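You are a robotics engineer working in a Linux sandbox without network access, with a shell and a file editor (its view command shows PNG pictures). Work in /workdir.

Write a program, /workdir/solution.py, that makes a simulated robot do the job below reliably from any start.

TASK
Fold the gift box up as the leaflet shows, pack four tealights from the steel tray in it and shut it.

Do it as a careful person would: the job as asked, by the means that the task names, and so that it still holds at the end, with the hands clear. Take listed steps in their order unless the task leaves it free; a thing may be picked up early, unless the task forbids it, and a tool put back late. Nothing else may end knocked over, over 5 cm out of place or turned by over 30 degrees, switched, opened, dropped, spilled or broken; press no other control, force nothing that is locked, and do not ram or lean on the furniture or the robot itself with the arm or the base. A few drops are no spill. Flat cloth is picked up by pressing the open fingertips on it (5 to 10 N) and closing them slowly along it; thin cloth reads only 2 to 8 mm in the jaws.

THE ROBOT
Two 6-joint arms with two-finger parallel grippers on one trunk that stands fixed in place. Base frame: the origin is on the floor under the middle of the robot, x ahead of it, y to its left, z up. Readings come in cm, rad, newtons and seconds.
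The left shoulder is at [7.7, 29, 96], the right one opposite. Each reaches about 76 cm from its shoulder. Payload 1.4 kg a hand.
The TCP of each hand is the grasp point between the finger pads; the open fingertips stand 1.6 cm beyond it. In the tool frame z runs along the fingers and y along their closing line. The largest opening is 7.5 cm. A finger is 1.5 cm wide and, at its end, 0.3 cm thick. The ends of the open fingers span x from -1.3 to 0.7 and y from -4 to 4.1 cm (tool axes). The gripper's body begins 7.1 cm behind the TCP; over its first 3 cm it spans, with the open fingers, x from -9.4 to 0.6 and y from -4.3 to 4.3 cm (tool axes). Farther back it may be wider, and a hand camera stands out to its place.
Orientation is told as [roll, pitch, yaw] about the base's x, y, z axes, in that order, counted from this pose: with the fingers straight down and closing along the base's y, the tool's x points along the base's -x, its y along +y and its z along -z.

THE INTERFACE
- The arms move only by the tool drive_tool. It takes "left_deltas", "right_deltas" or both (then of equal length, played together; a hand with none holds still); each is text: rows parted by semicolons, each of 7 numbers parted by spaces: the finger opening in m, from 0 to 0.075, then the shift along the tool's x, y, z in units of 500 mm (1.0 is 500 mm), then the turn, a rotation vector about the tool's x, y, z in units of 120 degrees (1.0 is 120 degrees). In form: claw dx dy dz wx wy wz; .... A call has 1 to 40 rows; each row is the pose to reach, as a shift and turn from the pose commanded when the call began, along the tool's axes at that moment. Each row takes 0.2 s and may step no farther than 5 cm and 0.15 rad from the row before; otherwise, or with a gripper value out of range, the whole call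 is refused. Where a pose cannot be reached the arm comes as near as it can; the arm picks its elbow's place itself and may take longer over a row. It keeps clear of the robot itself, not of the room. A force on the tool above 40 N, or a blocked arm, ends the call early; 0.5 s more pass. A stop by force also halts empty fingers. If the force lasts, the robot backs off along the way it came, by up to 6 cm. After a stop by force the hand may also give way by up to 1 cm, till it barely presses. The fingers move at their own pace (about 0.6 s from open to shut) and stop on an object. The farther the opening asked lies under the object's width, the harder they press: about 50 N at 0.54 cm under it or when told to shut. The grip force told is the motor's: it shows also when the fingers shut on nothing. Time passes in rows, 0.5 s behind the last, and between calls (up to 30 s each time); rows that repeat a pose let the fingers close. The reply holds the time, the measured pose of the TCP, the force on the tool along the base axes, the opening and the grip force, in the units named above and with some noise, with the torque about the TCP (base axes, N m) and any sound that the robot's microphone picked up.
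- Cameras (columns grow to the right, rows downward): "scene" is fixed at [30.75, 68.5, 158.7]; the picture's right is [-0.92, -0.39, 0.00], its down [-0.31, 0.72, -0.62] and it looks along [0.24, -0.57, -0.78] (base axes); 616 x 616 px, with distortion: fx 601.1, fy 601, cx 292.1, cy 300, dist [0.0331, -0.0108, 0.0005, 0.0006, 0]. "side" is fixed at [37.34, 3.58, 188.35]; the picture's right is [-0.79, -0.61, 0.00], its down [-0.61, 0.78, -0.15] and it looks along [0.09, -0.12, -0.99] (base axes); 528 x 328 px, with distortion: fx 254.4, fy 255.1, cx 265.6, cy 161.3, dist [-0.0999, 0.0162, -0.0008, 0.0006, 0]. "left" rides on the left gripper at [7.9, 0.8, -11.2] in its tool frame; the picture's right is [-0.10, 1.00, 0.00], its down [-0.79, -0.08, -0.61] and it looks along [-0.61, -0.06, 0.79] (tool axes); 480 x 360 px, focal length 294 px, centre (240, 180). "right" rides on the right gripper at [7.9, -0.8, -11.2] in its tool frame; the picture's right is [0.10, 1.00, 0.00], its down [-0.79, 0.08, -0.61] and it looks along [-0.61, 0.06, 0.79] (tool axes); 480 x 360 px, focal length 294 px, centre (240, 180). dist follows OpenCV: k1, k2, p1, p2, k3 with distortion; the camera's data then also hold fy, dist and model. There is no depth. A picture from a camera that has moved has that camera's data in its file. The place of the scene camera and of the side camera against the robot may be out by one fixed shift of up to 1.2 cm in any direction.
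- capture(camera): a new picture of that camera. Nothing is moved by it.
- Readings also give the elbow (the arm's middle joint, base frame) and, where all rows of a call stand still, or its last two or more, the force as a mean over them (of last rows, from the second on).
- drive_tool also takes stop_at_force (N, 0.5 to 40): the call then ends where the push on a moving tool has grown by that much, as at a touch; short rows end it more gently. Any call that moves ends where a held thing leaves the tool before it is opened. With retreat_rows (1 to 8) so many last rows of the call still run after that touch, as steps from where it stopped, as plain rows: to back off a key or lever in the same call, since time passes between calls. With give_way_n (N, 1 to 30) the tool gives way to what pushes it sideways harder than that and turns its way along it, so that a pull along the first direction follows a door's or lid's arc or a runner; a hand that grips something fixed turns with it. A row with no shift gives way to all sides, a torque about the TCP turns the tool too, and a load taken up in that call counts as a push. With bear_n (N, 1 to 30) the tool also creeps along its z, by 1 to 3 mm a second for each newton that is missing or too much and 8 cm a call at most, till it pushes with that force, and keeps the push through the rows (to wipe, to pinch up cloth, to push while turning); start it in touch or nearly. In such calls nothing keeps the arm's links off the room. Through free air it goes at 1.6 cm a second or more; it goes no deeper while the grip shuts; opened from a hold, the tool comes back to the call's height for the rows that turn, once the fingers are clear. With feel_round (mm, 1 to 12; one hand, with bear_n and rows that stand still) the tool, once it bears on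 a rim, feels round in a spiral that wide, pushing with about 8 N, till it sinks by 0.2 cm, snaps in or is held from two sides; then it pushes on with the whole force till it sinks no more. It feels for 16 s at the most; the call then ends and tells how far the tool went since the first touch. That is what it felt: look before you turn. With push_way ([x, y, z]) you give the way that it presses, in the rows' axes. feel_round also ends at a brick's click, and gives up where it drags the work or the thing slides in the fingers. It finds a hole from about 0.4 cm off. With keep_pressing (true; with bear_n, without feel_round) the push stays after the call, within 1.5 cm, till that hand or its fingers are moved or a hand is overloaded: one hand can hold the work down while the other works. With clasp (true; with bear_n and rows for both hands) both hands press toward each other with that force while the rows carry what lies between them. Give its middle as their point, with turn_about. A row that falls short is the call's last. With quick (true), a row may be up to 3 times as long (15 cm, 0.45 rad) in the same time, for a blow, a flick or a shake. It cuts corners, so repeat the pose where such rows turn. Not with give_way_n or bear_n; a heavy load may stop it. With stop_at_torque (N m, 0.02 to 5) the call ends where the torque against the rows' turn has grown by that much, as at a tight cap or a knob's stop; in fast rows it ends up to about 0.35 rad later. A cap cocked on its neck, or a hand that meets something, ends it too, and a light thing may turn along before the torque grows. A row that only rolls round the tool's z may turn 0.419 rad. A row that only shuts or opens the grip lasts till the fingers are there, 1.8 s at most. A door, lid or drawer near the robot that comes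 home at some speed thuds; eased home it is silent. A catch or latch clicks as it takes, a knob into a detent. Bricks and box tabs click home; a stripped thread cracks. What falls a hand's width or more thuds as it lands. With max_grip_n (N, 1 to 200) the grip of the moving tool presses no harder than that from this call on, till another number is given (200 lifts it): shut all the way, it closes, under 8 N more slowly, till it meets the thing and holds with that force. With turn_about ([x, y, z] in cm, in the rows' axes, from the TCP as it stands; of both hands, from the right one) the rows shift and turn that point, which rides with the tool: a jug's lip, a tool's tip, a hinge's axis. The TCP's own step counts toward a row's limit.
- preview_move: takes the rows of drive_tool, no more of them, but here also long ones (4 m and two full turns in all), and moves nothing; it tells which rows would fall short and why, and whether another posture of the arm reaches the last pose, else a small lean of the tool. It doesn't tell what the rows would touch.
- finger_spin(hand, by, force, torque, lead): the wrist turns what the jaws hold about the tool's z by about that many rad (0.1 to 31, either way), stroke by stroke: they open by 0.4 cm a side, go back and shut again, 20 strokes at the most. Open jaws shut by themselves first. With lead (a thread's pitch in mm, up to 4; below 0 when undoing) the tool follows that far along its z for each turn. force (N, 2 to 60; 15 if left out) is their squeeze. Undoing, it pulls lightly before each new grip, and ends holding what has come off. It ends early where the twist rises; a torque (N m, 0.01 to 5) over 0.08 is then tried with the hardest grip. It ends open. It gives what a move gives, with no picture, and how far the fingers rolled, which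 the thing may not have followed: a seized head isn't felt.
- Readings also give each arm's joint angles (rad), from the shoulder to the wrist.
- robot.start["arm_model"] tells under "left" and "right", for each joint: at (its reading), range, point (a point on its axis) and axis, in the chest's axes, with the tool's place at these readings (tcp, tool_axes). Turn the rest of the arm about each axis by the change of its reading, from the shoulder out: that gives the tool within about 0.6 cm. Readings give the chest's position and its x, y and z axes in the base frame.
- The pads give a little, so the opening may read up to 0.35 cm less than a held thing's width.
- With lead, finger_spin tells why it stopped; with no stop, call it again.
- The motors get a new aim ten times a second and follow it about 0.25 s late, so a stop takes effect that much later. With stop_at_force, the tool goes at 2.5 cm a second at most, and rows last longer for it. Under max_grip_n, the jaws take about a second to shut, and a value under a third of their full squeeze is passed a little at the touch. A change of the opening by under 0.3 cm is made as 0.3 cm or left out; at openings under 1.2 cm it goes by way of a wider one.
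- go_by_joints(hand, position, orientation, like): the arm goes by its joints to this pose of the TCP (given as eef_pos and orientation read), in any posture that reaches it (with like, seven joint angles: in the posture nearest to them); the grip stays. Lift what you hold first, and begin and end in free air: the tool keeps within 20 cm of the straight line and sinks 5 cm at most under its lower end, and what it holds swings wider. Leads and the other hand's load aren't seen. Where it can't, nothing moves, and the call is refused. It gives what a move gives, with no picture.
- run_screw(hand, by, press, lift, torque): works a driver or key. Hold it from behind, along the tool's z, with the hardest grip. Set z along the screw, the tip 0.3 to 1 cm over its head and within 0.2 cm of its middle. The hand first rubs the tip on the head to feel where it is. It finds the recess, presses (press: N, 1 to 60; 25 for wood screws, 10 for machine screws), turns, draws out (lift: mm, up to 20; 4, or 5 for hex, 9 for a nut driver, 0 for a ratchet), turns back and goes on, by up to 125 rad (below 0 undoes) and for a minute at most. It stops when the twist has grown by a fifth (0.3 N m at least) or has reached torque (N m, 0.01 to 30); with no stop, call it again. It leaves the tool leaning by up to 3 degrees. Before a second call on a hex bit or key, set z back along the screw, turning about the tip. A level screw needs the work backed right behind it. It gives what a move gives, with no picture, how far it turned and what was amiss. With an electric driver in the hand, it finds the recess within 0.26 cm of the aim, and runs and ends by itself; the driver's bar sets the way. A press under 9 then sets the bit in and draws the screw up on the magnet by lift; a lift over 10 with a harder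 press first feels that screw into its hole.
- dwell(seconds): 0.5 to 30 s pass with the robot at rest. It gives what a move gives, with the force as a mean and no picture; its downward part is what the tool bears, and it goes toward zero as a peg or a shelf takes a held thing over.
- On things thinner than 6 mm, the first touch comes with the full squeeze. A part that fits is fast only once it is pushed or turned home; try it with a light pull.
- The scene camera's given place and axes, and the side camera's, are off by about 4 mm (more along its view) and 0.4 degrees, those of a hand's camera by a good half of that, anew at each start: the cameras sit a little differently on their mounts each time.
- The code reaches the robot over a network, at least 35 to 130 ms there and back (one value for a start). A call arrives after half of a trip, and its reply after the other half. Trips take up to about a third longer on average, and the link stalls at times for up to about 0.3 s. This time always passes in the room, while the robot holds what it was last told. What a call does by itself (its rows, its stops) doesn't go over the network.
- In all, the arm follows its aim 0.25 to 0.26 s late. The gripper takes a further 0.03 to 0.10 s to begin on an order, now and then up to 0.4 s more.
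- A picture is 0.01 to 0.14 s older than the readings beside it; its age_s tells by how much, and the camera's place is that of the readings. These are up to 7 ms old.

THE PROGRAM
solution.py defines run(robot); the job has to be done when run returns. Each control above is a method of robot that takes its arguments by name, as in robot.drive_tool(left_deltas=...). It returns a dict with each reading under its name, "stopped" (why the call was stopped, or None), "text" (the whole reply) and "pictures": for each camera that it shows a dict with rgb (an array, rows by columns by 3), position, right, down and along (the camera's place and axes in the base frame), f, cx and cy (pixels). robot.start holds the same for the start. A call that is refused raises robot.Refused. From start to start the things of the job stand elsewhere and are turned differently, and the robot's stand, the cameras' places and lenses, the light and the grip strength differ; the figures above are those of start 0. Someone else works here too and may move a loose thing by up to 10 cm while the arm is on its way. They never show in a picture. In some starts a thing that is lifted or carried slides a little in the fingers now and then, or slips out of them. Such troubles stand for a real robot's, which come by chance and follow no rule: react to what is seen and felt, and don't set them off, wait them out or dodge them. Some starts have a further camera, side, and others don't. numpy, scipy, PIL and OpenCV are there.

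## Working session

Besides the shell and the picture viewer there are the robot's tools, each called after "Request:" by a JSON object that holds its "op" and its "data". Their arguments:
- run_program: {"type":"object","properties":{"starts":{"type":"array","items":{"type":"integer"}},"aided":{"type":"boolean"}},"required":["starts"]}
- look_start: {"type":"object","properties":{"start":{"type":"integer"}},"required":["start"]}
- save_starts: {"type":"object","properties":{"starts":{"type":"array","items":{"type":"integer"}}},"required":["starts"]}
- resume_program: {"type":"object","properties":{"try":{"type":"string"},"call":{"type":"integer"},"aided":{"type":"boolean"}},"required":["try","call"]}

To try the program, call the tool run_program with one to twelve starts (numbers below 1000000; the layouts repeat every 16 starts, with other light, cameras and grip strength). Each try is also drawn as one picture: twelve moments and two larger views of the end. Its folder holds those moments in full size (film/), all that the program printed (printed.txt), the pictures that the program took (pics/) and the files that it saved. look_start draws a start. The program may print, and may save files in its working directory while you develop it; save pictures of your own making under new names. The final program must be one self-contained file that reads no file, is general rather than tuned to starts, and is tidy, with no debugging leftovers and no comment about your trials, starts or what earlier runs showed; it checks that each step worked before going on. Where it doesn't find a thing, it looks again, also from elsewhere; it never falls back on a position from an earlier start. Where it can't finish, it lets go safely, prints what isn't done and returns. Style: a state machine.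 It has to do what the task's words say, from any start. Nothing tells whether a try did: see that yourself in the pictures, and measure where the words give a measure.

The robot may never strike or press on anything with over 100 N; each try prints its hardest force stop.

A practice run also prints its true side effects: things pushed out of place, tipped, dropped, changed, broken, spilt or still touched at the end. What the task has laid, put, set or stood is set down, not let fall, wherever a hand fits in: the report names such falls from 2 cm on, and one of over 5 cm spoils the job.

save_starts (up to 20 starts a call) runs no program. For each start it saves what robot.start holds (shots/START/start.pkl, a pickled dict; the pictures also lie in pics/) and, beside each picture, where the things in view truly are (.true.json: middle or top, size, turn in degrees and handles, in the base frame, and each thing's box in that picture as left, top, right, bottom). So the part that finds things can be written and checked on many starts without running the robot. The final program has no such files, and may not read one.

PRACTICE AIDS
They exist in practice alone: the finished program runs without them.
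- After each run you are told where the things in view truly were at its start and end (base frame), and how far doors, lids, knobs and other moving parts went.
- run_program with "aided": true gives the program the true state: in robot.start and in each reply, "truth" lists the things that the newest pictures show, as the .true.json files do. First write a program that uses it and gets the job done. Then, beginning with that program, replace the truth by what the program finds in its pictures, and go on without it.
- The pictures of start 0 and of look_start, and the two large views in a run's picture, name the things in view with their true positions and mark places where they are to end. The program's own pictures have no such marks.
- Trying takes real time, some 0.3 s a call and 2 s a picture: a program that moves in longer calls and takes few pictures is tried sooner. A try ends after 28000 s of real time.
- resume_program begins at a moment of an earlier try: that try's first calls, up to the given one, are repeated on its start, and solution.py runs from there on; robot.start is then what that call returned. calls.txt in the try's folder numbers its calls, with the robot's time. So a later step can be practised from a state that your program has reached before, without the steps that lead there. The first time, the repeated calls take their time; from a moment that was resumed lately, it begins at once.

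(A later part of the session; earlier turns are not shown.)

Request:
{"op": "run_program", "data": {"starts": [0,7,13,15,20,21,25,26,28,30], "aided": true}}

```text
start 0: the program ran to its end; ended at 1333 s after 822 calls; force stops 1, the hardest at 40 N; side effects: none; picture: runs/107_start0/film.png
truly, at the start (base frame, cm): gift box middle [52.7, 27.2, 74.1], turned -170.0 degrees; tealight middle [52.4, -17.1, 75.4], turned 69.0 degrees; gift box inside top [52.7, 27.1, 74.3], turned -170.0 degrees; tealight middle [53.8, -26.0, 75.4], turned 29.0 degrees; tealight middle [44.3, -18.4, 75.4], turned 49.0 degrees; tealight middle [45.7, -27.3, 75.4], turned 9.0 degrees; gift box right back ear middle [44.3, 14.5, 74.1], turned to 0.0 degrees (shut 90.0, open 0.0); gift box right lid wing middle [47.3, 3.9, 74.1], turned to 0.0 degrees (shut 90.0, open 0.0); gift box right side middle [42.3, 25.3, 74.1], turned to 0.0 degrees (shut 90.0, open 0.0); gift box back wall middle [54.7, 16.4, 74.1], turned to -0.0 degrees (shut 90.0, open 0.0); leaflet middle [48.0, -64.4, 125.3], turned -180.0 degrees; gift box lid middle [56.6, 6.0, 74.1], turned to 0.0 degrees (shut 90.0, open 0.0); gift box right front ear middle [40.3, 36.4, 74.1], turned to -0.0 degrees (shut 90.0, open 0.0); gift box lid flap middle [58.5, -3.9, 74.1], turned to 0.0 degrees (shut 90.0, open 0.0); gift box front wall middle [50.7, 38.1, 74.1], turned to -0.0 degrees (shut 90.0, open 0.0); gift box left back ear middle [65.1, 18.3, 74.1], turned to 0.0 degrees (shut 90.0, open 0.0)
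truly, at the end (base frame, cm): gift box middle [41.6, 9.1, 74.1], turned 177.0 degrees; tealight middle [45.4, 12.6, 75.3], turned 92.0 degrees; gift box inside top [41.6, 8.9, 74.3], turned 177.0 degrees; tealight middle [39.1, 12.7, 75.3], turned 119.0 degrees; tealight middle [45.3, 6.3, 75.3], turned 106.0 degrees; tealight middle [38.7, 6.3, 75.3], turned 141.0 degrees; steel tray middle [49.4, -23.0, 74.6], turned -168.0 degrees; gift box wall top middle [42.1, 17.4, 79.0], turned to 83.2 degrees (shut 90.0, open 0.0); gift box front wall middle [42.1, 17.7, 76.6], turned to 89.5 degrees (shut 90.0, open 0.0); gift box inner wall middle [42.1, 17.1, 76.7], turned to 97.3 degrees (shut 90.0, open 0.0); gift box lid flap middle [42.1, 16.6, 76.3], turned to 83.4 degrees (shut 90.0, open 0.0); gift box left front ear middle [47.3, 17.1, 76.5], turned to 89.6 degrees (shut 90.0, open 0.0); leaflet middle [48.0, -64.4, 125.3], turned -180.0 degrees; gift box right side middle [33.5, 9.5, 76.6], turned to 89.6 degrees (shut 90.0, open 0.0); gift box right lid wing middle [34.1, 9.0, 76.8], turned to 96.3 degrees (shut 90.0, open 0.0); gift box lid middle [41.6, 8.4, 78.6], turned to 94.7 degrees (shut 90.0, open 0.0)
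truly, parts that move: gift box right back ear turns from 90 (shut) to 0 (open) degrees: 0 at the start, -29.5 to 154.3 on the way, 89.9 at the end; gift box right lid wing turns from 90 (shut) to 0 (open) degrees: 0 at the start, 0 to 165.4 on the way, 96.3 at the end; gift box right side turns from 90 (shut) to 0 (open) degrees: 0 at the start, 0 to 148.6 on the way, 89.6 at the end; gift box back wall turns from 90 (shut) to 0 (open) degrees: -0 at the start, -0.4 to 90.6 on the way, 87.6 at the end; gift box lid turns from 90 (shut) to 0 (open) degrees: 0 at the start, -1.2 to 94.7 on the way, 94.7 at the end; gift box right front ear turns from 90 (shut) to 0 (open) degrees: -0 at the start, -28.9 to 151.7 on the way, 89.6 at the end; gift box lid flap turns from 90 (shut) to 0 (open) degrees: 0 at the start, 0 to 107.5 on the way, 83.4 at the end; gift box front wall turns from 90 (shut) to 0 (open) degrees: -0 at the start, -0 to 90.8 on the way, 89.5 at the end

start 7: the program ran to its end; ended at 532 s after 331 calls; force stops 0; side effects: gift tray was pushed out of place; gift is still touched; picture: runs/107_start7/film.png
truly, at the start (base frame, cm): gift box middle [43.5, 22.7, 74.1], turned 177.0 degrees; tealight middle [51.2, -23.4, 75.4], turned 113.0 degrees; gift box inside top [43.5, 22.5, 74.3], turned 177.0 degrees; tealight middle [58.4, -28.9, 75.4], turned 73.0 degrees; tealight middle [53.4, -35.4, 75.4], turned 53.0 degrees; tealight middle [46.2, -29.9, 75.4], turned 93.0 degrees; gift box right lid wing middle [33.0, 1.2, 74.1], turned to 0.0 degrees (shut 90.0, open 0.0); gift box right back ear middle [32.5, 12.1, 74.1], turned to 0.0 degrees (shut 90.0, open 0.0); gift box lid middle [42.6, 1.1, 74.1], turned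 to 0.0 degrees (shut 90.0, open 0.0); gift box back wall middle [43.0, 11.6, 74.1], turned to -0.0 degrees (shut 90.0, open 0.0); gift box lid flap middle [42.1, -9.0, 74.1], turned to 0.0 degrees (shut 90.0, open 0.0); gift box right side middle [33.0, 23.1, 74.1], turned to 0.0 degrees (shut 90.0, open 0.0); gift box left lid wing middle [52.1, 0.3, 74.1], turned to 0.0 degrees (shut 90.0, open 0.0); gift box left back ear middle [53.6, 11.2, 74.1], turned to 0.0 degrees (shut 90.0, open 0.0); leaflet middle [48.0, -69.4, 125.3], turned -180.0 degrees; gift box right front ear middle [33.5, 34.4, 74.1], turned to -0.0 degrees (shut 90.0, open 0.0)
truly, at the end (base frame, cm): gift box middle [40.3, 6.4, 74.1], turned -176.0 degrees; tealight middle [40.7, -34.9, 75.4], turned 150.0 degrees; gift box inside top [40.3, 6.2, 74.3], turned -176.0 degrees; tealight middle [49.8, -35.0, 75.4], turned 110.0 degrees; tealight middle [49.8, -43.1, 75.4], turned 89.0 degrees; tealight middle [40.7, -43.1, 75.4], turned 130.0 degrees; gift box back wall middle [41.0, -4.7, 74.2], turned to 0.0 degrees (shut 90.0, open 0.0); gift box right back ear middle [31.6, -5.0, 76.5], turned to -24.5 degrees (shut 90.0, open 0.0); gift box right side middle [32.0, 5.8, 76.6], turned to 87.7 degrees (shut 90.0, open 0.0); gift box inner wall middle [39.6, 17.7, 80.9], turned to 1.5 degrees (shut 90.0, open 0.0); gift box wall top middle [39.5, 18.0, 78.2], turned to 45.1 degrees (shut 90.0, open 0.0); gift box front wall middle [39.6, 16.6, 76.0], turned to 50.1 degrees (shut 90.0, open 0.0); gift box right front ear middle [34.4, 14.3, 76.7], turned to 90.4 degrees (shut 90.0, open 0.0); gift box left side middle [48.3, 6.9, 76.6], turned to 91.9 degrees (shut 90.0, open 0.0); gift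 box left back ear middle [50.7, -3.4, 76.6], turned to -38.8 degrees (shut 90.0, open 0.0); gift box left front ear middle [44.9, 15.0, 76.5], turned to 89.3 degrees (shut 90.0, open 0.0)
truly, parts that move: gift box right lid wing turns from 90 (shut) to 0 (open) degrees: 0 at the start, 0 to 0 on the way, 0 at the end; gift box right back ear turns from 90 (shut) to 0 (open) degrees: 0 at the start, -51 to 0.1 on the way, -24.5 at the end; gift box lid turns from 90 (shut) to 0 (open) degrees: 0 at the start, 0 to 0 on the way, -0 at the end; gift box back wall turns from 90 (shut) to 0 (open) degrees: -0 at the start, -0.3 to 0.8 on the way, 0 at the end; gift box lid flap turns from 90 (shut) to 0 (open) degrees: 0 at the start, 0 to 0 on the way, 0 at the end; gift box right side turns from 90 (shut) to 0 (open) degrees: 0 at the start, 0 to 154.6 on the way, 87.7 at the end; gift box left lid wing turns from 90 (shut) to 0 (open) degrees: 0 at the start, 0 to 0.2 on the way, 0.2 at the end; gift box left back ear turns from 90 (shut) to 0 (open) degrees: 0 at the start, -73.7 to 0.7 on the way, -38.8 at the end

start 13: the program ran to its end; ended at 1247 s after 772 calls; force stops 0; side effects: none; picture: runs/107_start13/film.png
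truly, at the start (base frame, cm): gift box middle [47.4, 37.1, 74.1], turned 19.0 degrees; tealight middle [54.9, -5.4, 75.4], turned 42.0 degrees; gift box inside top [47.4, 37.3, 74.3], turned 19.0 degrees; tealight middle [44.3, -11.3, 75.4], turned -18.0 degrees; tealight middle [47.1, -2.8, 75.4], turned 22.0 degrees; tealight middle [52.1, -13.9, 75.4], turned 2.0 degrees; leaflet middle [43.0, -59.4, 125.3], turned -180.0 degrees; gift box left front ear middle [41.1, 23.0, 74.1], turned to -0.0 degrees (shut 90.0, open 0.0); gift box left side middle [37.4, 33.7, 74.1], turned to 0.0 degrees (shut 90.0, open 0.0); gift box inner wall middle [52.8, 21.5, 74.1], turned to 0.0 degrees (shut 90.0, open 0.0); gift box wall top middle [51.9, 24.0, 74.1], turned to -0.0 degrees (shut 90.0, open 0.0); gift box front wall middle [51.0, 26.6, 74.1], turned to -0.0 degrees (shut 90.0, open 0.0); gift box left back ear middle [33.9, 44.1, 74.1], turned to 0.0 degrees (shut 90.0, open 0.0); steel tray middle [49.6, -8.4, 74.6], turned 162.0 degrees; gift box right front ear middle [61.1, 29.9, 74.1], turned to -0.0 degrees (shut 90.0, open 0.0)
truly, at the end (base frame, cm): gift box middle [37.7, 14.9, 74.1], turned 1.0 degrees; tealight middle [35.0, 12.3, 75.3], turned 87.0 degrees; gift box inside top [37.7, 15.1, 74.3], turned 1.0 degrees; tealight middle [40.8, 12.1, 75.3], turned 126.0 degrees; tealight middle [34.4, 18.2, 75.3], turned 112.0 degrees; tealight middle [40.8, 18.4, 75.3], turned 147.0 degrees; gift box left back ear middle [32.1, 23.2, 76.6], turned to 89.4 degrees (shut 90.0, open 0.0); gift box back wall middle [37.5, 23.7, 76.6], turned to 87.5 degrees (shut 90.0, open 0.0); gift box right back ear middle [42.9, 23.4, 76.5], turned to 89.5 degrees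 (shut 90.0, open 0.0); leaflet middle [43.0, -59.4, 125.3], turned -180.0 degrees; gift box lid middle [37.7, 15.6, 78.6], turned to 94.8 degrees (shut 90.0, open 0.0); gift box left lid wing middle [30.1, 15.2, 76.8], turned to 93.9 degrees (shut 90.0, open 0.0); gift box left side middle [29.6, 14.8, 76.6], turned to 89.7 degrees (shut 90.0, open 0.0); gift box right lid wing middle [45.2, 15.5, 76.8], turned to 96.5 degrees (shut 90.0, open 0.0); gift box right side middle [45.8, 15.1, 76.6], turned to 91.5 degrees (shut 90.0, open 0.0); gift box wall top middle [37.9, 6.6, 79.0], turned to 82.1 degrees (shut 90.0, open 0.0)
truly, parts that move: gift box left front ear turns from 90 (shut) to 0 (open) degrees: -0 at the start, -31.6 to 148 on the way, 89.6 at the end; gift box left side turns from 90 (shut) to 0 (open) degrees: 0 at the start, 0 to 149.3 on the way, 89.7 at the end; gift box inner wall turns from 90 (shut) to 0 (open) degrees: 0 at the start, -0.6 to 110.5 on the way, 97.3 at the end; gift box wall top turns from 90 (shut) to 0 (open) degrees: -0 at the start, -0.9 to 98.5 on the way, 82.1 at the end; gift box front wall turns from 90 (shut) to 0 (open) degrees: -0 at the start, -0 to 90.8 on the way, 89.5 at the end; gift box left back ear turns from 90 (shut) to 0 (open) degrees: 0 at the start, -32.2 to 149.9 on the way, 89.4 at the end; gift box right front ear turns from 90 (shut) to 0 (open) degrees: -0 at the start, -64.9 to 114.2 on the way, 89.6 at the end; gift box back wall turns from 90 (shut) to 0 (open) degrees: -0 at the start, -0.8 to 90.5 on the way, 87.5 at the end

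start 15: the program ran to its end; ended at 1085 s after 648 calls; force stops 2, the hardest at 48 N; side effects: gift tray was pushed out of place; gift lamp is still touched; picture: runs/107_start15/film.png
truly, at the start (base frame, cm): gift box middle [51.3, 37.2, 74.1], turned 162.0 degrees; tealight middle [48.0, -10.8, 75.4], turned 39.0 degrees; gift box inside top [51.2, 37.0, 74.3], turned 162.0 degrees; tealight middle [56.2, -10.9, 75.4], turned 59.0 degrees; tealight middle [56.1, -19.9, 75.4], turned 19.0 degrees; tealight middle [47.9, -19.8, 75.4], turned -1.0 degrees; gift box right lid wing middle [35.5, 19.2, 74.1], turned to 0.0 degrees (shut 90.0, open 0.0); gift box lid flap middle [41.6, 7.0, 74.1], turned to 0.0 degrees (shut 90.0, open 0.0); gift box lid middle [44.7, 16.6, 74.1], turned to 0.0 degrees (shut 90.0, open 0.0); gift box right back ear middle [37.9, 29.9, 74.1], turned to 0.0 degrees (shut 90.0, open 0.0); steel tray middle [52.1, -15.3, 74.6], turned 179.0 degrees; gift box back wall middle [47.9, 26.6, 74.1], turned to -0.0 degrees (shut 90.0, open 0.0); gift box left lid wing middle [53.7, 13.4, 74.1], turned to 0.0 degrees (shut 90.0, open 0.0); gift box right side middle [41.2, 40.4, 74.1], turned to 0.0 degrees (shut 90.0, open 0.0); gift box left back ear middle [58.0, 23.5, 74.1], turned to 0.0 degrees (shut 90.0, open 0.0)
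truly, at the end (base frame, cm): gift box middle [41.0, 7.5, 74.1], turned -180.0 degrees; tealight middle [44.6, 11.0, 75.3], turned 94.0 degrees; gift box inside top [41.0, 7.3, 74.3], turned -180.0 degrees; tealight middle [45.5, -48.8, 75.4], turned -10.0 degrees; tealight middle [52.1, -48.5, 75.8], turned 56.0 degrees; tealight middle [49.4, -37.1, 75.4], turned 60.0 degrees; steel tray middle [45.3, -42.0, 74.6], turned -179.0 degrees; gift box lid flap middle [41.0, -23.5, 75.7], turned to 52.4 degrees (shut 90.0, open 0.0); gift box left lid wing middle [48.5, -14.4, 76.0], turned to 97.4 degrees (shut 90.0, open 0.0); gift box lid middle [41.0, -14.1, 74.2], turned to -0.1 degrees (shut 90.0, open 0.0); gift box right lid wing middle [33.5, -14.5, 76.0], turned to 95.8 degrees (shut 90.0, open 0.0); gift box wall top middle [41.0, 15.8, 79.0], turned to 81.2 degrees (shut 90.0, open 0.0); gift box right front ear middle [35.8, 15.8, 76.6], turned to 89.6 degrees (shut 90.0, open 0.0); gift box front wall middle [41.0, 16.2, 76.6], turned to 89.5 degrees (shut 90.0, open 0.0); gift box inner wall middle [41.0, 15.5, 76.7], turned to 97.8 degrees (shut 90.0, open 0.0); gift box left front ear middle [46.2, 15.8, 76.5], turned to 89.6 degrees (shut 90.0, open 0.0)
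truly, parts that move: gift box right lid wing turns from 90 (shut) to 0 (open) degrees: 0 at the start, 0 to 165 on the way, 95.8 at the end; gift box lid flap turns from 90 (shut) to 0 (open) degrees: 0 at the start, 0 to 97.2 on the way, 52.4 at the end; gift box lid turns from 90 (shut) to 0 (open) degrees: 0 at the start, -0.6 to 9.3 on the way, -0.1 at the end; gift box right back ear turns from 90 (shut) to 0 (open) degrees: 0 at the start, -14 to 146.3 on the way, 86.5 at the end; gift box back wall turns from 90 (shut) to 0 (open) degrees: -0 at the start, -0.7 to 1.9 on the way, 0 at the end; gift box left lid wing turns from 90 (shut) to 0 (open) degrees: 0 at the start, 0 to 166.3 on the way, 97.4 at the end; gift box right side turns from 90 (shut) to 0 (open) degrees: 0 at the start, 0 to 140.8 on the way, 89.7 at the end; gift box left back ear turns from 90 (shut) to 0 (open) degrees: 0 at the start, -62.2 to 159.6 on the way, 94.4 at the end

start 20: the program ran to its end; ended at 1066 s after 705 calls; force stops 0; side effects: none; picture: runs/107_start20/film.png
truly, at the start (base frame, cm): gift box middle [36.0, 14.0, 74.1], turned -172.0 degrees; tealight middle [29.7, -34.6, 75.4], turned 81.0 degrees; gift box inside top [36.0, 13.8, 74.3], turned -172.0 degrees; tealight middle [41.8, -36.0, 75.4], turned 61.0 degrees; tealight middle [35.9, -29.2, 75.4], turned 101.0 degrees; tealight middle [35.6, -41.4, 75.4], turned 41.0 degrees; gift box right back ear middle [27.1, 1.6, 74.1], turned to 0.0 degrees (shut 90.0, open 0.0); steel tray middle [35.7, -35.3, 74.6], turned -139.0 degrees; gift box right lid wing middle [29.5, -9.1, 74.1], turned to 0.0 degrees (shut 90.0, open 0.0); gift box back wall middle [37.5, 3.0, 74.1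], turned to -0.0 degrees (shut 90.0, open 0.0); gift box lid middle [39.0, -7.5, 74.1], turned to 0.0 degrees (shut 90.0, open 0.0); gift box right side middle [25.5, 12.5, 74.1], turned to 0.0 degrees (shut 90.0, open 0.0); gift box lid flap middle [40.4, -17.5, 74.1], turned to 0.0 degrees (shut 90.0, open 0.0); gift box left lid wing middle [48.5, -6.5, 74.1], turned to 0.0 degrees (shut 90.0, open 0.0); gift box left back ear middle [47.9, 4.5, 74.1], turned to 0.0 degrees (shut 90.0, open 0.0); gift box right front ear middle [24.0, 23.6, 74.1], turned to -0.0 degrees (shut 90.0, open 0.0)
truly, at the end (base frame, cm): gift box middle [38.0, 8.6, 74.1], turned -179.0 degrees; tealight middle [41.8, 11.8, 75.3], turned 127.0 degrees; gift box inside top [38.0, 8.4, 74.3], turned -179.0 degrees; tealight middle [35.2, 11.6, 75.3], turned 140.0 degrees; tealight middle [42.1, 5.8, 75.3], turned 112.0 degrees; tealight middle [35.8, 6.0, 75.3], turned 151.0 degrees; steel tray middle [36.9, -36.1, 74.6], turned -142.0 degrees; gift box wall top middle [37.8, 16.9, 79.0], turned to 83.4 degrees (shut 90.0, open 0.0); gift box front wall middle [37.8, 17.3, 76.6], turned to 89.4 degrees (shut 90.0, open 0.0); gift box inner wall middle [37.9, 16.5, 76.7], turned to 95.7 degrees (shut 90.0, open 0.0); gift box lid flap middle [37.9, 16.1, 76.3], turned to 84.9 degrees (shut 90.0, open 0.0); gift box left front ear middle [43.0, 17.0, 76.5], turned to 89.6 degrees (shut 90.0, open 0.0); cloth middle [57.6, 60.2, 76.6], its own corners [[57.3, 60.3, 74.1], [53.3, 69.5, 75.0], [52.5, 55.2, 75.5], [52.1, 49.9, 74.1]], 20% lying open; gift box right side middle [29.9, 8.4, 76.6], turned to 89.7 degrees (shut 90.0, open 0.0); gift box lid middle [38.0, 7.9, 78.6], turned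 to 94.8 degrees (shut 90.0, open 0.0); gift box right lid wing middle [30.5, 8.0, 76.8], turned to 95.0 degrees (shut 90.0, open 0.0)
truly, parts that move: gift box right back ear turns from 90 (shut) to 0 (open) degrees: 0 at the start, -25.5 to 144.8 on the way, 89.4 at the end; gift box right lid wing turns from 90 (shut) to 0 (open) degrees: 0 at the start, 0 to 164.6 on the way, 95 at the end; gift box back wall turns from 90 (shut) to 0 (open) degrees: -0 at the start, -1.6 to 90.6 on the way, 87.5 at the end; gift box lid turns from 90 (shut) to 0 (open) degrees: 0 at the start, -1.8 to 94.8 on the way, 94.8 at the end; gift box right side turns from 90 (shut) to 0 (open) degrees: 0 at the start, 0 to 145.4 on the way, 89.7 at the end; gift box lid flap turns from 90 (shut) to 0 (open) degrees: 0 at the start, 0 to 111.6 on the way, 84.9 at the end; gift box left lid wing turns from 90 (shut) to 0 (open) degrees: 0 at the start, 0 to 166.8 on the way, 97.4 at the end; gift box left back ear turns from 90 (shut) to 0 (open) degrees: 0 at the start, -57.5 to 168.4 on the way, 89.5 at the end

start 21: the program ran to its end; ended at 1166 s after 730 calls; force stops 0; side effects: gift tray was pushed out of place; gift front is still touched; gift inner is still touched; picture: runs/107_start21/film.png
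truly, at the start (base frame, cm): gift box middle [29.9, 38.0, 74.1], turned -162.0 degrees; tealight middle [34.6, -19.3, 75.4], turned 21.0 degrees; gift box inside top [29.9, 37.9, 74.3], turned -162.0 degrees; tealight middle [42.3, -16.4, 75.4], turned 41.0 degrees; tealight middle [39.1, -8.0, 75.4], turned 81.0 degrees; tealight middle [31.4, -10.9, 75.4], turned 61.0 degrees; gift box back wall middle [33.4, 27.5, 74.1], turned to -0.0 degrees (shut 90.0, open 0.0); gift box left back ear middle [43.4, 30.9, 74.1], turned to 0.0 degrees (shut 90.0, open 0.0); gift box right back ear middle [23.4, 24.2, 74.1], turned to 0.0 degrees (shut 90.0, open 0.0); gift box lid middle [36.7, 17.5, 74.1], turned to 0.0 degrees (shut 90.0, open 0.0); steel tray middle [36.9, -13.6, 74.6], turned -159.0 degrees; gift box left side middle [39.9, 41.4, 74.1], turned to 0.0 degrees (shut 90.0, open 0.0); gift box left lid wing middle [45.9, 20.2, 74.1], turned to 0.0 degrees (shut 90.0, open 0.0); gift box right side middle [19.8, 34.7, 74.1], turned to 0.0 degrees (shut 90.0, open 0.0); gift box right lid wing middle [27.8, 14.2, 74.1], turned to 0.0 degrees (shut 90.0, open 0.0); gift box lid flap middle [39.9, 7.9, 74.1], turned to 0.0 degrees (shut 90.0, open 0.0)
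truly, at the end (base frame, cm): gift box middle [37.1, 7.6, 74.1], turned 179.0 degrees; tealight middle [40.7, 10.4, 75.3], turned 139.0 degrees; gift box inside top [37.1, 7.4, 74.3], turned 179.0 degrees; tealight middle [34.7, 11.2, 75.3], turned 124.0 degrees; tealight middle [40.9, 4.7, 75.3], turned 114.0 degrees; tealight middle [34.3, 4.5, 75.3], turned 158.0 degrees; gift box inner wall middle [37.2, 15.6, 76.7], turned to 97.8 degrees (shut 90.0, open 0.0); gift box front wall middle [37.2, 16.3, 76.6], turned to 90.1 degrees (shut 90.0, open 0.0); gift box wall top middle [37.2, 15.9, 79.0], turned to 82.8 degrees (shut 90.0, open 0.0); gift box right front ear middle [31.9, 16.0, 76.6], turned to 89.7 degrees (shut 90.0, open 0.0); gift box left front ear middle [42.5, 15.9, 76.6], turned to 89.7 degrees (shut 90.0, open 0.0); gift box right side middle [28.9, 7.7, 76.6], turned to 88.9 degrees (shut 90.0, open 0.0); gift box left side middle [45.3, 7.5, 76.6], turned to 88.9 degrees (shut 90.0, open 0.0); gift box left back ear middle [42.5, -0.7, 76.6], turned to 90.7 degrees (shut 90.0, open 0.0); gift box right back ear middle [31.5, -0.8, 76.6], turned to 86.7 degrees (shut 90.0, open 0.0); gift box back wall middle [36.9, -3.4, 74.5], turned to 9.1 degrees (shut 90.0, open 0.0)
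truly, parts that move: gift box back wall turns from 90 (shut) to 0 (open) degrees: -0 at the start, -0.5 to 35.7 on the way, 9.1 at the end; gift box left back ear turns from 90 (shut) to 0 (open) degrees: 0 at the start, -31.8 to 160.3 on the way, 90.7 at the end; gift box right back ear turns from 90 (shut) to 0 (open) degrees: 0 at the start, -25.2 to 147.4 on the way, 86.7 at the end; gift box lid turns from 90 (shut) to 0 (open) degrees: 0 at the start, -4.5 to 6.2 on the way, -2.8 at the end; gift box left side turns from 90 (shut) to 0 (open) degrees: 0 at the start, 0 to 147.7 on the way, 88.9 at the end; gift box left lid wing turns from 90 (shut) to 0 (open) degrees: 0 at the start, -0.1 to 165.6 on the way, 97 at the end; gift box right side turns from 90 (shut) to 0 (open) degrees: 0 at the start, 0 to 146.8 on the way, 88.9 at the end; gift box right lid wing turns from 90 (shut) to 0 (open) degrees: 0 at the start, 0 to 164.6 on the way, 93.4 at the end

start 25: the program ran to its end; ended at 1015 s after 667 calls; force stops 0; side effects: none; picture: runs/107_start25/film.png
truly, at the start (base frame, cm): gift box middle [48.7, 22.9, 74.1], turned 172.0 degrees; tealight middle [51.0, -31.9, 75.4], turned 115.0 degrees; gift box inside top [48.6, 22.7, 74.3], turned 172.0 degrees; tealight middle [61.8, -26.3, 75.4], turned 95.0 degrees; tealight middle [59.7, -34.2, 75.4], turned 75.0 degrees; tealight middle [53.1, -24.0, 75.4], turned 135.0 degrees; gift box right back ear middle [36.6, 13.5, 74.1], turned to 0.0 degrees (shut 90.0, open 0.0); gift box right lid wing middle [36.0, 2.5, 74.1], turned to 0.0 degrees (shut 90.0, open 0.0); gift box back wall middle [47.1, 11.9, 74.1], turned to -0.0 degrees (shut 90.0, open 0.0);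 gift box right side middle [38.2, 24.4, 74.1], turned to 0.0 degrees (shut 90.0, open 0.0); gift box lid middle [45.5, 1.5, 74.1], turned to -0.0 degrees (shut 90.0, open 0.0); gift box lid flap middle [44.1, -8.5, 74.1], turned to 0.0 degrees (shut 90.0, open 0.0); gift box left lid wing middle [54.9, -0.2, 74.1], turned to 0.0 degrees (shut 90.0, open 0.0); gift box left back ear middle [57.5, 10.4, 74.1], turned to 0.0 degrees (shut 90.0, open 0.0); gift box right front ear middle [39.8, 35.5, 74.1], turned to -0.0 degrees (shut 90.0, open 0.0); steel tray middle [56.4, -29.1, 74.6], turned -105.0 degrees
truly, at the end (base frame, cm): gift box middle [41.2, 9.4, 74.1], turned 177.0 degrees; tealight middle [44.3, 12.1, 75.3], turned -159.0 degrees; gift box inside top [41.2, 9.2, 74.3], turned 177.0 degrees; tealight middle [38.5, 12.8, 75.3], turned -117.0 degrees; tealight middle [44.6, 6.0, 75.3], turned 160.0 degrees; tealight middle [38.6, 7.0, 75.3], turned -149.0 degrees; gift box wall top middle [41.7, 17.7, 79.0], turned to 80.9 degrees (shut 90.0, open 0.0); gift box right front ear middle [36.4, 18.0, 76.6], turned to 89.6 degrees (shut 90.0, open 0.0); gift box front wall middle [41.7, 18.0, 76.6], turned to 89.5 degrees (shut 90.0, open 0.0); gift box inner wall middle [41.6, 17.3, 76.7], turned to 98.2 degrees (shut 90.0, open 0.0); gift box lid flap middle [41.6, 16.9, 76.3], turned to 85.0 degrees (shut 90.0, open 0.0); steel tray middle [57.4, -29.3, 74.6], turned -102.0 degrees; gift box left front ear middle [46.8, 17.4, 76.5], turned to 89.6 degrees (shut 90.0, open 0.0); gift box right side middle [33.1, 9.8, 76.6], turned to 89.7 degrees (shut 90.0, open 0.0); gift box right lid wing middle [33.7, 9.3, 76.8], turned to 94.1 degrees (shut 90.0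, open 0.0); gift box lid middle [41.2, 8.7, 78.6], turned to 94.8 degrees (shut 90.0, open 0.0)
truly, parts that move: gift box right back ear turns from 90 (shut) to 0 (open) degrees: 0 at the start, -27 to 150 on the way, 89.4 at the end; gift box right lid wing turns from 90 (shut) to 0 (open) degrees: 0 at the start, 0 to 163.1 on the way, 94.1 at the end; gift box back wall turns from 90 (shut) to 0 (open) degrees: -0 at the start, -0.7 to 90.5 on the way, 87.5 at the end; gift box right side turns from 90 (shut) to 0 (open) degrees: 0 at the start, 0 to 147.5 on the way, 89.7 at the end; gift box lid turns from 90 (shut) to 0 (open) degrees: -0 at the start, -0.9 to 94.8 on the way, 94.8 at the end; gift box lid flap turns from 90 (shut) to 0 (open) degrees: 0 at the start, 0 to 108.5 on the way, 85 at the end; gift box left lid wing turns from 90 (shut) to 0 (open) degrees: 0 at the start, 0 to 165.2 on the way, 96.6 at the end; gift box left back ear turns from 90 (shut) to 0 (open) degrees: 0 at the start, -68 to 153.1 on the way, 89.5 at the end

start 26: the program ran to its end; ended at 1032 s after 668 calls; force stops 0; side effects: none; picture: runs/107_start26/film.png
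truly, at the start (base frame, cm): gift box middle [42.3, 22.8, 74.1], turned -168.0 degrees; tealight middle [46.5, -35.2, 75.4], turned 78.0 degrees; gift box inside top [42.3, 22.6, 74.3], turned -168.0 degrees; tealight middle [37.7, -33.4, 75.4], turned 118.0 degrees; tealight middle [48.2, -27.2, 75.4], turned 98.0 degrees; tealight middle [39.4, -25.4, 75.4], turned 138.0 degrees; steel tray middle [42.9, -30.3, 74.6], turned -102.0 degrees; gift box right back ear middle [34.3, 9.8, 74.1], turned to 0.0 degrees (shut 90.0, open 0.0); gift box right lid wing middle [37.6, -0.7, 74.1], turned to 0.0 degrees (shut 90.0, open 0.0); gift box right side middle [32.0, 20.6, 74.1], turned to -0.0 degrees (shut 90.0, open 0.0); gift box back wall middle [44.7, 12.0, 74.1], turned to -0.0 degrees (shut 90.0, open 0.0); gift box lid flap middle [49.0, -8.2, 74.1], turned to 0.0 degrees (shut 90.0, open 0.0); gift box lid middle [46.9, 1.7, 74.1], turned to 0.0 degrees (shut 90.0, open 0.0); gift box right front ear middle [29.6, 31.6, 74.1], turned to -0.0 degrees (shut 90.0, open 0.0); gift box left back ear middle [55.0, 14.3, 74.1], turned to 0.0 degrees (shut 90.0, open 0.0); gift box left lid wing middle [56.3, 3.4, 74.1], turned to 0.0 degrees (shut 90.0, open 0.0)
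truly, at the end (base frame, cm): gift box middle [37.4, 9.5, 74.1], turned 179.0 degrees; tealight middle [41.6, 13.2, 75.3], turned -146.0 degrees; gift box inside top [37.4, 9.3, 74.3], turned 179.0 degrees; tealight middle [35.2, 13.5, 75.3], turned -112.0 degrees; tealight middle [41.6, 7.0, 75.3], turned 159.0 degrees; tealight middle [35.3, 7.3, 75.3], turned -146.0 degrees; steel tray middle [43.4, -30.0, 74.6], turned -98.0 degrees; gift box wall top middle [37.6, 17.8, 79.0], turned to 82.3 degrees (shut 90.0, open 0.0); gift box right front ear middle [32.4, 18.0, 76.6], turned to 89.6 degrees (shut 90.0, open 0.0); gift box front wall middle [37.6, 18.2, 76.6], turned to 89.5 degrees (shut 90.0, open 0.0); gift box inner wall middle [37.6, 17.5, 76.7], turned to 96.8 degrees (shut 90.0, open 0.0); gift box lid flap middle [37.6, 17.0, 76.3], turned to 84.9 degrees (shut 90.0, open 0.0); gift box left front ear middle [42.8, 17.7, 76.5], turned to 89.6 degrees (shut 90.0, open 0.0); gift box right side middle [29.3, 9.7, 76.6], turned to 89.7 degrees (shut 90.0, open 0.0); gift box right lid wing middle [29.8, 9.2, 76.7], turned to 93.6 degrees (shut 90.0, open 0.0); gift box lid middle [37.4, 8.8, 78.6], turned to 94.8 degrees (shut 90.0, open 0.0)
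truly, parts that move: gift box right back ear turns from 90 (shut) to 0 (open) degrees: 0 at the start, -38.4 to 143.6 on the way, 89.4 at the end; gift box right lid wing turns from 90 (shut) to 0 (open) degrees: 0 at the start, 0 to 162.1 on the way, 93.6 at the end; gift box right side turns from 90 (shut) to 0 (open) degrees: -0 at the start, -0 to 150.9 on the way, 89.7 at the end; gift box back wall turns from 90 (shut) to 0 (open) degrees: -0 at the start, -0.4 to 90.5 on the way, 87.5 at the end; gift box lid flap turns from 90 (shut) to 0 (open) degrees: 0 at the start, 0 to 109.1 on the way, 84.9 at the end; gift box lid turns from 90 (shut) to 0 (open) degrees: 0 at the start, -2.9 to 94.8 on the way, 94.8 at the end; gift box right front ear turns from 90 (shut) to 0 (open) degrees: -0 at the start, -37.9 to 148.9 on the way, 89.6 at the end; gift box left back ear turns from 90 (shut) to 0 (open) degrees: 0 at the start, -74.1 to 160.5 on the way, 89.4 at the end

start 28: the program ran to its end; ended at 1117 s after 741 calls; force stops 5, the hardest at 46 N; side effects: gift tray was pushed out of place; gift is still touched; picture: runs/107_start28/film.png
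truly, at the start (base frame, cm): gift box middle [49.8, 35.0, 74.1], turned -169.0 degrees; tealight middle [51.5, -17.9, 75.4], turned -92.0 degrees; gift box inside top [49.9, 34.9, 74.3], turned -169.0 degrees; tealight middle [58.7, -14.0, 75.4], turned -112.0 degrees; tealight middle [47.3, -10.0, 75.4], turned -132.0 degrees; tealight middle [54.5, -6.1, 75.4], turned -152.0 degrees; gift box right back ear middle [41.6, 22.2, 74.1], turned to 0.0 degrees (shut 90.0, open 0.0); gift box right lid wing middle [44.6, 11.7, 74.1], turned to 0.0 degrees (shut 90.0, open 0.0); gift box right side middle [39.5, 33.0, 74.1], turned to 0.0 degrees (shut 90.0, open 0.0); gift box back wall middle [52.0, 24.1, 74.1], turned to -0.0 degrees (shut 90.0, open 0.0); gift box lid middle [54.0, 13.8, 74.1], turned to 0.0 degrees (shut 90.0, open 0.0); steel tray middle [53.0, -12.0, 74.6], turned 28.0 degrees; gift box right front ear middle [37.3, 44.0, 74.1], turned to -0.0 degrees (shut 90.0, open 0.0); gift box lid flap middle [55.9, 3.9, 74.1], turned to 0.0 degrees (shut 90.0, open 0.0); gift box left lid wing middle [63.4, 15.3, 74.1], turned to 0.0 degrees (shut 90.0, open 0.0); gift box left back ear middle [62.3, 26.2, 74.1], turned to 0.0 degrees (shut 90.0, open 0.0)
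truly, at the end (base frame, cm): gift box middle [42.3, 6.6, 74.1], turned 180.0 degrees; tealight middle [41.2, -44.6, 75.4], turned -119.0 degrees; gift box inside top [42.3, 6.4, 74.3], turned 180.0 degrees; tealight middle [49.3, -44.6, 75.4], turned -140.0 degrees; tealight middle [41.1, -35.7, 75.4], turned -160.0 degrees; tealight middle [49.3, -35.6, 75.4], turned -180.0 degrees; gift box back wall middle [42.3, -4.5, 74.2], turned to 0.3 degrees (shut 90.0, open 0.0); gift box right back ear middle [33.7, -4.4, 76.5], turned to -4.1 degrees (shut 90.0, open 0.0); gift box right side middle [33.9, 6.6, 76.6], turned to 85.2 degrees (shut 90.0, open 0.0); gift box wall top middle [42.3, 18.3, 78.3], turned to 27.5 degrees (shut 90.0, open 0.0); gift box inner wall middle [42.3, 16.1, 79.5], turned to 79.5 degrees (shut 90.0, open 0.0); gift box front wall middle [42.3, 16.7, 76.1], turned to 51.9 degrees (shut 90.0, open 0.0); gift box left back ear middle [51.7, -4.1, 76.6], turned to -30.8 degrees (shut 90.0, open 0.0); gift box right front ear middle [36.9, 15.0, 76.8], turned to 87.8 degrees (shut 90.0, open 0.0); gift box left side middle [50.4, 6.6, 76.6], turned to 91.6 degrees (shut 90.0, open 0.0); gift box left front ear middle [47.5, 15.0, 76.5], turned to 88.5 degrees (shut 90.0, open 0.0)
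truly, parts that move: gift box right back ear turns from 90 (shut) to 0 (open) degrees: 0 at the start, -16.5 to 0 on the way, -4.1 at the end; gift box right lid wing turns from 90 (shut) to 0 (open) degrees: 0 at the start, 0 to 0 on the way, 0 at the end; gift box right side turns from 90 (shut) to 0 (open) degrees: 0 at the start, 0 to 143.5 on the way, 85.2 at the end; gift box back wall turns from 90 (shut) to 0 (open) degrees: -0 at the start, -0.8 to 1.6 on the way, 0.3 at the end; gift box lid turns from 90 (shut) to 0 (open) degrees: 0 at the start, -0.4 to 0 on the way, -0.4 at the end; gift box right front ear turns from 90 (shut) to 0 (open) degrees: -0 at the start, -16.1 to 151.7 on the way, 87.8 at the end; gift box lid flap turns from 90 (shut) to 0 (open) degrees: 0 at the start, 0 to 0 on the way, 0 at the end; gift box left lid wing turns from 90 (shut) to 0 (open) degrees: 0 at the start, 0 to 0.3 on the way, 0.3 at the end

start 30: the program ran to its end; ended at 1209 s after 763 calls; force stops 2, the hardest at 53 N; side effects: gift tray was pushed out of place; gift tray is still touched; picture: runs/107_start30/film.png
truly, at the start (base frame, cm): gift box middle [46.1, 42.2, 74.1], turned 170.0 degrees; tealight middle [47.8, -9.2, 75.4], turned 147.0 degrees; gift box inside top [46.1, 42.1, 74.3], turned 170.0 degrees; tealight middle [36.0, -12.3, 75.4], turned -153.0 degrees; tealight middle [42.8, -16.8, 75.4], turned -173.0 degrees; tealight middle [40.9, -4.8, 75.4], turned 167.0 degrees; gift box right lid wing middle [33.0, 22.2, 74.1], turned to 0.0 degrees (shut 90.0, open 0.0); gift box right back ear middle [33.9, 33.1, 74.1], turned to 0.0 degrees (shut 90.0, open 0.0); gift box lid middle [42.5, 20.9, 74.1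], turned to 0.0 degrees (shut 90.0, open 0.0); gift box back wall middle [44.3, 31.3, 74.1], turned to -0.0 degrees (shut 90.0, open 0.0); gift box lid flap middle [40.8, 11.0, 74.1], turned to 0.0 degrees (shut 90.0, open 0.0); gift box right side middle [35.7, 44.0, 74.1], turned to 0.0 degrees (shut 90.0, open 0.0); gift box left lid wing middle [51.9, 19.0, 74.1], turned to 0.0 degrees (shut 90.0, open 0.0); gift box left back ear middle [54.7, 29.6, 74.1], turned to 0.0 degrees (shut 90.0, open 0.0); leaflet middle [43.0, -59.4, 125.3], turned -180.0 degrees; gift box left side middle [56.6, 40.4, 74.1], turned to 0.0 degrees (shut 90.0, open 0.0)
truly, at the end (base frame, cm): gift box middle [39.5, 8.0, 74.1], turned 179.0 degrees; tealight middle [43.7, 11.5, 75.3], turned -74.0 degrees; gift box inside top [39.5, 7.9, 74.3], turned 179.0 degrees; tealight middle [40.8, -46.0, 75.4], turned -66.0 degrees; tealight middle [48.5, -43.1, 75.4], turned -131.0 degrees; tealight middle [47.4, -34.1, 75.4], turned -170.0 degrees; steel tray middle [45.0, -39.0, 74.6], turned 14.0 degrees; gift box lid flap middle [39.1, -22.8, 75.8], turned to 56.9 degrees (shut 90.0, open 0.0); gift box lid middle [39.2, -13.6, 74.1], turned to -0.0 degrees (shut 90.0, open 0.0); gift box right lid wing middle [31.8, -13.8, 76.0], turned to 97.1 degrees (shut 90.0, open 0.0); gift box left lid wing middle [46.7, -14.0, 76.0], turned to 96.4 degrees (shut 90.0, open 0.0); gift box wall top middle [39.6, 16.4, 79.0], turned to 81.0 degrees (shut 90.0, open 0.0); gift box front wall middle [39.6, 16.7, 76.6], turned to 89.5 degrees (shut 90.0, open 0.0); gift box inner wall middle [39.6, 16.0, 76.7], turned to 98.1 degrees (shut 90.0, open 0.0); gift box back wall middle [39.4, -3.0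, 74.1], turned to 0.0 degrees (shut 90.0, open 0.0); gift box right side middle [31.3, 8.1, 76.6], turned to 89.9 degrees (shut 90.0, open 0.0)
truly, parts that move: gift box right lid wing turns from 90 (shut) to 0 (open) degrees: 0 at the start, 0 to 166.2 on the way, 97.1 at the end; gift box right back ear turns from 90 (shut) to 0 (open) degrees: 0 at the start, -20.3 to 136.8 on the way, 80.5 at the end; gift box lid turns from 90 (shut) to 0 (open) degrees: 0 at the start, 0 to 1.1 on the way, -0 at the end; gift box back wall turns from 90 (shut) to 0 (open) degrees: -0 at the start, -0.6 to 2.9 on the way, 0 at the end; gift box lid flap turns from 90 (shut) to 0 (open) degrees: 0 at the start, 0 to 108.7 on the way, 56.9 at the end; gift box right side turns from 90 (shut) to 0 (open) degrees: 0 at the start, 0 to 143.5 on the way, 89.9 at the end; gift box left lid wing turns from 90 (shut) to 0 (open) degrees: 0 at the start, 0 to 165.1 on the way, 96.4 at the end; gift box left back ear turns from 90 (shut) to 0 (open) degrees: 0 at the start, -13.2 to 157 on the way, 92.8 at the end
```

```bash
cd /workdir && python sm.py 107
```

```text
## 107_start0 |first@26 53:s+=9 63:s+=18 74:s+=64 |far@74 99!F 131:s-=6 141:s-=24 172:s-=79 182:s-=90 |near@182 212:s+=81 220:s+=89 |front_ears@220 253:fe+=89 272:s-=80,fe-=98 294:s-=90 |front@294 306:fr=15 330:fr=51,rim=24(44),in=24(2) |roll_front@330 351!click 356:fr=90,rim=91(81),in=90(98),fe-=98(90) |back_ears@356 381:be+=91 400:be-=92 |wings@402 428:w-=18(23) 439:w-=79 449:w-=94 488:w+=16 500:w+=1(64) . . 547:w+=-17(64) 556:w+=-5(64) . !!Failed wing+ does not stay up in raise_wings/fold_up 583:w+=62 613:w+=97 |flap@613 646:fl=15(22) 659:fl=55 |pack@659 663:fr=97? 674:fr=96(90) |lid@738 760:bk=13? 766:rim=97(82) 776:bk=42?,lid=9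 |shut_lid@776 785:bk=91,lid=60,fe-=104? 795:lid=89(95),fl=68(83),fe-=105(90) |return_tray@795 |finish@820
  END None call 822 t 1333 real 1486 | 41.6 9.1 177
## 107_start7 |first@43 62:s+=23 74:s+=73 |far@74 104:s-=19 116:s-=80 126:s-=94,fe-=-16(-39),be-=-15(-39) |near@126 154:s+=91 |front_ears@154 178:fe+=90 197:s-=82,fe-=89 208:s-=92 |front@208 307:fr=13 331:fr=13(50),rim=0(45) ENOUGH in raise_front_wall
  END raise_front_wall call 331 t 532 real 651 bk=0 fr=50 in=2 be-=-39 fe-=89 w-=0 s-=92 lid=-0 fl=0 be+=-24 fe+=90 w+=0 s+=88 rim=45 | 40.3 6.4 -176
## 107_start13 |first@28 46:s-=17 58:s-=67 |far@58 85:s+=6 95:s+=25 106:s+=80 134:s+=92,be+=-16(-34) |near@134 164:s-=90 |front_ears@164 188:s+=82,fe+=66 !!Failed front ear+ does not stay in in fold_front_ears/fold_ear !!Failed front ear+ does not stay in in fold_front_ears/fold_ear 283:rim=-9(0) 301:fe-=87 312:s+=90 |front@323 335:rim=-3 347:fr=14,s+=83 373:fr=51,rim=25(50),in=26(2),fe+=70(86) |roll_front@373 384:s+=91 389:in=32(2) 408!click 413:fr=84(90),rim=91(80),in=90(99),fe+=85(90) |back_ears@413 439:be+=98 457:be-=89 |wings@459 484:w+=21 495:w+=81 505:w+=96 533:fr=94?,w-=21 544:w-=2(67) 551:w-=68 559:w-=96 |flap@559 593:fl=19(24) 605:fl=58 |pack@605 610:rim=97(81) |lid@684 700!S 702!S 707:bk=11? 713:fr=84(90) 723:bk=43?,lid=7 |shut_lid@723 731:bk=91,lid=63 741:lid=90(95),fl=67(85) 745:s-=96? 747:lid=84(95),s-=96(90) |return_tray@747 770:be-=96(89) |finish@770
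  END None call 772 t 1247 real 1500 rim=82 | 37.7 14.9 1
## 107_start15 |first@26 42:s+=15 52:s+=66 |far@52 78:s-=6 88:s-=24 101:s-=79 111:s-=92,fe-=-16(-32) |near@111 138:s+=82,fe+=-16(0) 164:fe+=-32(-1) |front_ears@183 207:fe+=91 227:s-=81,fe-=93 249:s-=92 |front@249 261:fr=14 287:fr=53,rim=19(35),in=18(2) |roll_front@287 324!click 329:fr=90,rim=90(81),in=90(98) |back_ears@329 341:s+=88 357:be+=85 376:be-=94 |wings@378 396:w-=18(24) 408:w-=79 418:w-=97 438:fr=96? 443!B 452!F 456:w+=14 468:w+=67 472!F 477:w+=76 481!B 486:w+=97 |flap@486 511:fr=96(90) 535:fl=8(15) 545:fl=24(34) 558:fl=51 |pack@558 !!Failed fingers have missed tealight in pack/take_tealight !!Failed fingers have missed tealight in pack/take_tealight !!Failed fingers have missed tealight in pack/take_tealight 624:rim=96(81) !!Failed fingers have missed tealight in pack/take_tealight !!Failed fingers have missed tealight in pack/take_tealight
  END pack call 648 t 1085 real 1251 bk=0 fr=90 in=98 be-=94 fe-=90 w-=97 s-=91 lid=-0 fl=52 be+=86 fe+=90 w+=96 s+=90 rim=81 | 41.0 7.5 -180
## 107_start20 |first@28 45:s-=10 55:s-=27 66:s-=79 |far@66 95:s-=91 |near@95 124:s+=10 134:s+=25 146:s+=67 162:s+=87 |front_ears@162 186:fe+=89 205:s-=81,fe-=91 227:s-=92 |front@227 264:fr=17 290:fr=52,rim=25(48),in=26(2) |roll_front@290 322!click 329:fr=90,rim=91(82),in=90(98) |back_ears@329 366:be+=85 384:be-=99 |wings@386 419:w-=7 428:w-=28 439:w-=81 471:w-=96 488:w+=18 500:w+=68 508:w+=96 |flap@508 530:fl=19(25) 541:fl=56 |pack@541 555:fr=97(90) |lid@618 644:bk=13? 650:fr=91 660:bk=43?,lid=8(13) |shut_lid@660 669:bk=91,lid=65 679:lid=89(95),fl=65(85) |return_tray@679 703:be-=97(90) |finish@703
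  END None call 705 t 1066 real 1288 | 38.0 8.6 -179
## 107_start21 |first@28 46:s-=8 56:s-=23 64:s-=13 69!B 74:s-=26 86:s-=78 |far@86 114:s-=90 |near@114 158:s+=22 181!B 187:s+=70 205:s+=85,fe+=-16(0) 213:fe+=-32(-9) |front_ears@213 246:fe+=89 266:s-=76,fe-=86 288:s-=89 |front@288 315:fr=13 340:fr=54,rim=23(44),in=25(2) |roll_front@340 374!click 380:fr=90,rim=90(80),in=90(99) |back_ears@380 407:be+=86 426:be-=95 |wings@428 446:w-=21 457:w-=82 467:w-=97 . 484:fr=96?,w+=23 496:w+=-6(74) . 514:w+=74 519:fr=97(90) . 541:w+=96 |flap@541 562:fl=14(23) 572:fl=28(37) 583:fl=47(53) |pack@583 |lid@665 681!S 683!S !!Stopped out of reach in raise_lid/lift_by_wing/move 685!S 691:bk=10 704!S 706!S !!Stopped out of reach in raise_lid/lift_by_wing/move 708!S 714:fr=91,lid=21? !!Refused it found no way there; nothing moved in raise_lid/lift_by_wing/approach !!Refused it found no way there; nothing moved in raise_lid/lift_by_wing/approach ENOUGH in raise_lid
  END raise_lid call 730 t 1166 real 1378 bk=9 fr=90 in=98 be-=91 fe-=90 w-=97 s-=89 lid=-3 fl=53 be+=87 fe+=90 w+=93 s+=89 rim=83 | 37.1 7.6 179
## 107_start25 |first@26 44:s+=15 55:s+=68 |far@55 83:s-=6 93:s-=24 105:s-=79 114:s-=93,fe-=-16(-36) |near@114 143:s+=88 |front_ears@143 168:fe+=88 188:s-=83,fe-=88 210:s-=92 |front@210 237:fr=14 261:fr=51,rim=24(43),in=23(2) |roll_front@261 291!click 296:fr=90,rim=91(81),in=90(98) |back_ears@296 324:be+=88 344:be-=90 |wings@346 364:w-=19(24) 376:w-=80 386:w-=96 415:w+=16 427:w+=70 437:w+=95 |flap@437 485:fl=18(23) 499:fl=55 |pack@499 514:fr=96(90) 562:be-=90(84) |lid@581 605:bk=14? 611:rim=97(81) 621:bk=42?,lid=10 |shut_lid@621 630:bk=91,lid=64 640:lid=94,fl=69(85) |return_tray@640 |finish@665
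  END None call 667 t 1015 real 1217 in=98 rim=81 | 41.2 9.4 177
## 107_start26 !!Failed tray is not where it was in move_tray_aside/tray_is_aside/slide_tray |first@34 51:s+=21 61:s+=71 |far@61 90:s-=18 101:s-=79 111:s-=95,fe-=-16(-41) |near@111 138:s+=90 |front_ears@138 163:fe+=87 181:s-=82,fe-=84 202:s-=92 |front@202 228:fr=15 252:fr=53,rim=26(52),in=27(2) |roll_front@252 274!click 279:fr=90,rim=90(81),in=90(98) |back_ears@279 305:be+=84 324:be-=68 336:be-=76 349:be-=94 |wings@351 378:w-=20 390:w-=79 400:w-=96 405:fr=96(90) 429:w+=20 441:w+=68 451:w+=95 |flap@451 486:fl=14(24) 496:fl=29(38) 508:fl=52 |pack@508 |lid@584 608:bk=13? 624:rim=77(82),bk=41?,lid=11 |shut_lid@624 633:bk=91,lid=62 643:lid=90(95),fl=67(85) |return_tray@643 |finish@666
  END None call 668 t 1032 real 1267 rim=82 | 37.4 9.5 179
## 107_start28 |first@28 39!B 43:s+=14 47!F !!Stopped r11 force on tool passed i in raise_first_side/raise_side/fold_up . 68:s+=8(65) . 81!B 85:s+=63 |far@85 112:s-=19 124:s-=80 134:s-=92,fe-=-16(-31) |near@134 158!F 163:s+=79,fe+=-16(-1) 168!F 173:fe+=-32(-1) 202:s+=85,fe+=-48(-4) |front_ears@220 245:fe+=90 264:s-=82,fe-=86 285:s-=92 |front@285 299:fr=12 324:fr=53,rim=22(39),in=22(2) |roll_front@324 359!F !!Stopped r7 force on tool passed i in roll_front_wall/tuck_front/move 367:rim=58?,in=58(64) 449!F !!Stopped r8 force on tool passed i in roll_front_wall/tuck_front/move 457:fr=76?,rim=90?,in=90(69) 468:fr=72(52),rim=90(32) 473:fr=62(52),rim=83(32) 505:fr=49,rim=48(32),in=50(69) 552:fr=51,s-=98(91) 600:in=55(75) 616:fe+=96(89) ENOUGH in roll_front_wall
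  END roll_front_wall call 741 t 1117 real 1373 bk=0 fr=52 in=80 be-=-31 fe-=88 w-=0 s-=92 lid=-0 fl=0 be+=-4 fe+=88 w+=0 s+=85 rim=28 | 42.3 6.6 180
## 107_start30 |first@28 41!B 50!F 54:s+=10 59!F 63:s+=23 71:s+=16 . 81!B !!Stopped r5 arm was blocked (arm near  in raise_first_side/raise_side/fold_up . 102:s+=79 |far@102 130:s-=8 166:s-=24 178:s-=78 188:s-=89(84),fe-=-16(0) |near@188 218:s+=86 |front_ears@218 243:s+=80,fe+=89 256!B !!Stopped r2 arm was blocked (hand on s in fold_front_ears/fold_ear/trace 264:s-=80(68),fe-=83(75) 275:s+=86 287:s-=83 |front@287 299:fe-=75 311:fr=13 335:fr=13(50),rim=3(39),fe-=75(82)LOST !!Lost box is not where it was in raise_front_wall/sweep_front/look 348:fr=48,rim=25?,in=26(8) 374:rim=28(45) |roll_front@374 421!click 426:fr=91,rim=90(81),in=90(98),s-=91,fe-=86 |back_ears@426 452:s+=92,be+=79 472:be-=73 484:be-=92 |wings@486 514:w-=19 525:w-=81 535:w-=96 562:w+=14 572:w+=-3(64) 581:w+=3(64) . . 602:fr=97(90) . . 633:w+=10(64) . !!Failed wing+ does not stay up in raise_wings/fold_up . 658:w+=64 . . 687:w+=97 |flap@687 720:fl=17(23) 732:fl=55 |pack@732 !!Failed fingers have missed tealight in pack/take_tealight
  END pack call 763 t 1209 real 1384 bk=0 fr=90 in=98 be-=93 fe-=90 w-=96 s-=89 lid=-0 fl=57 be+=80 fe+=90 w+=97 s+=90 rim=81 | 39.5 8.0 179
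```

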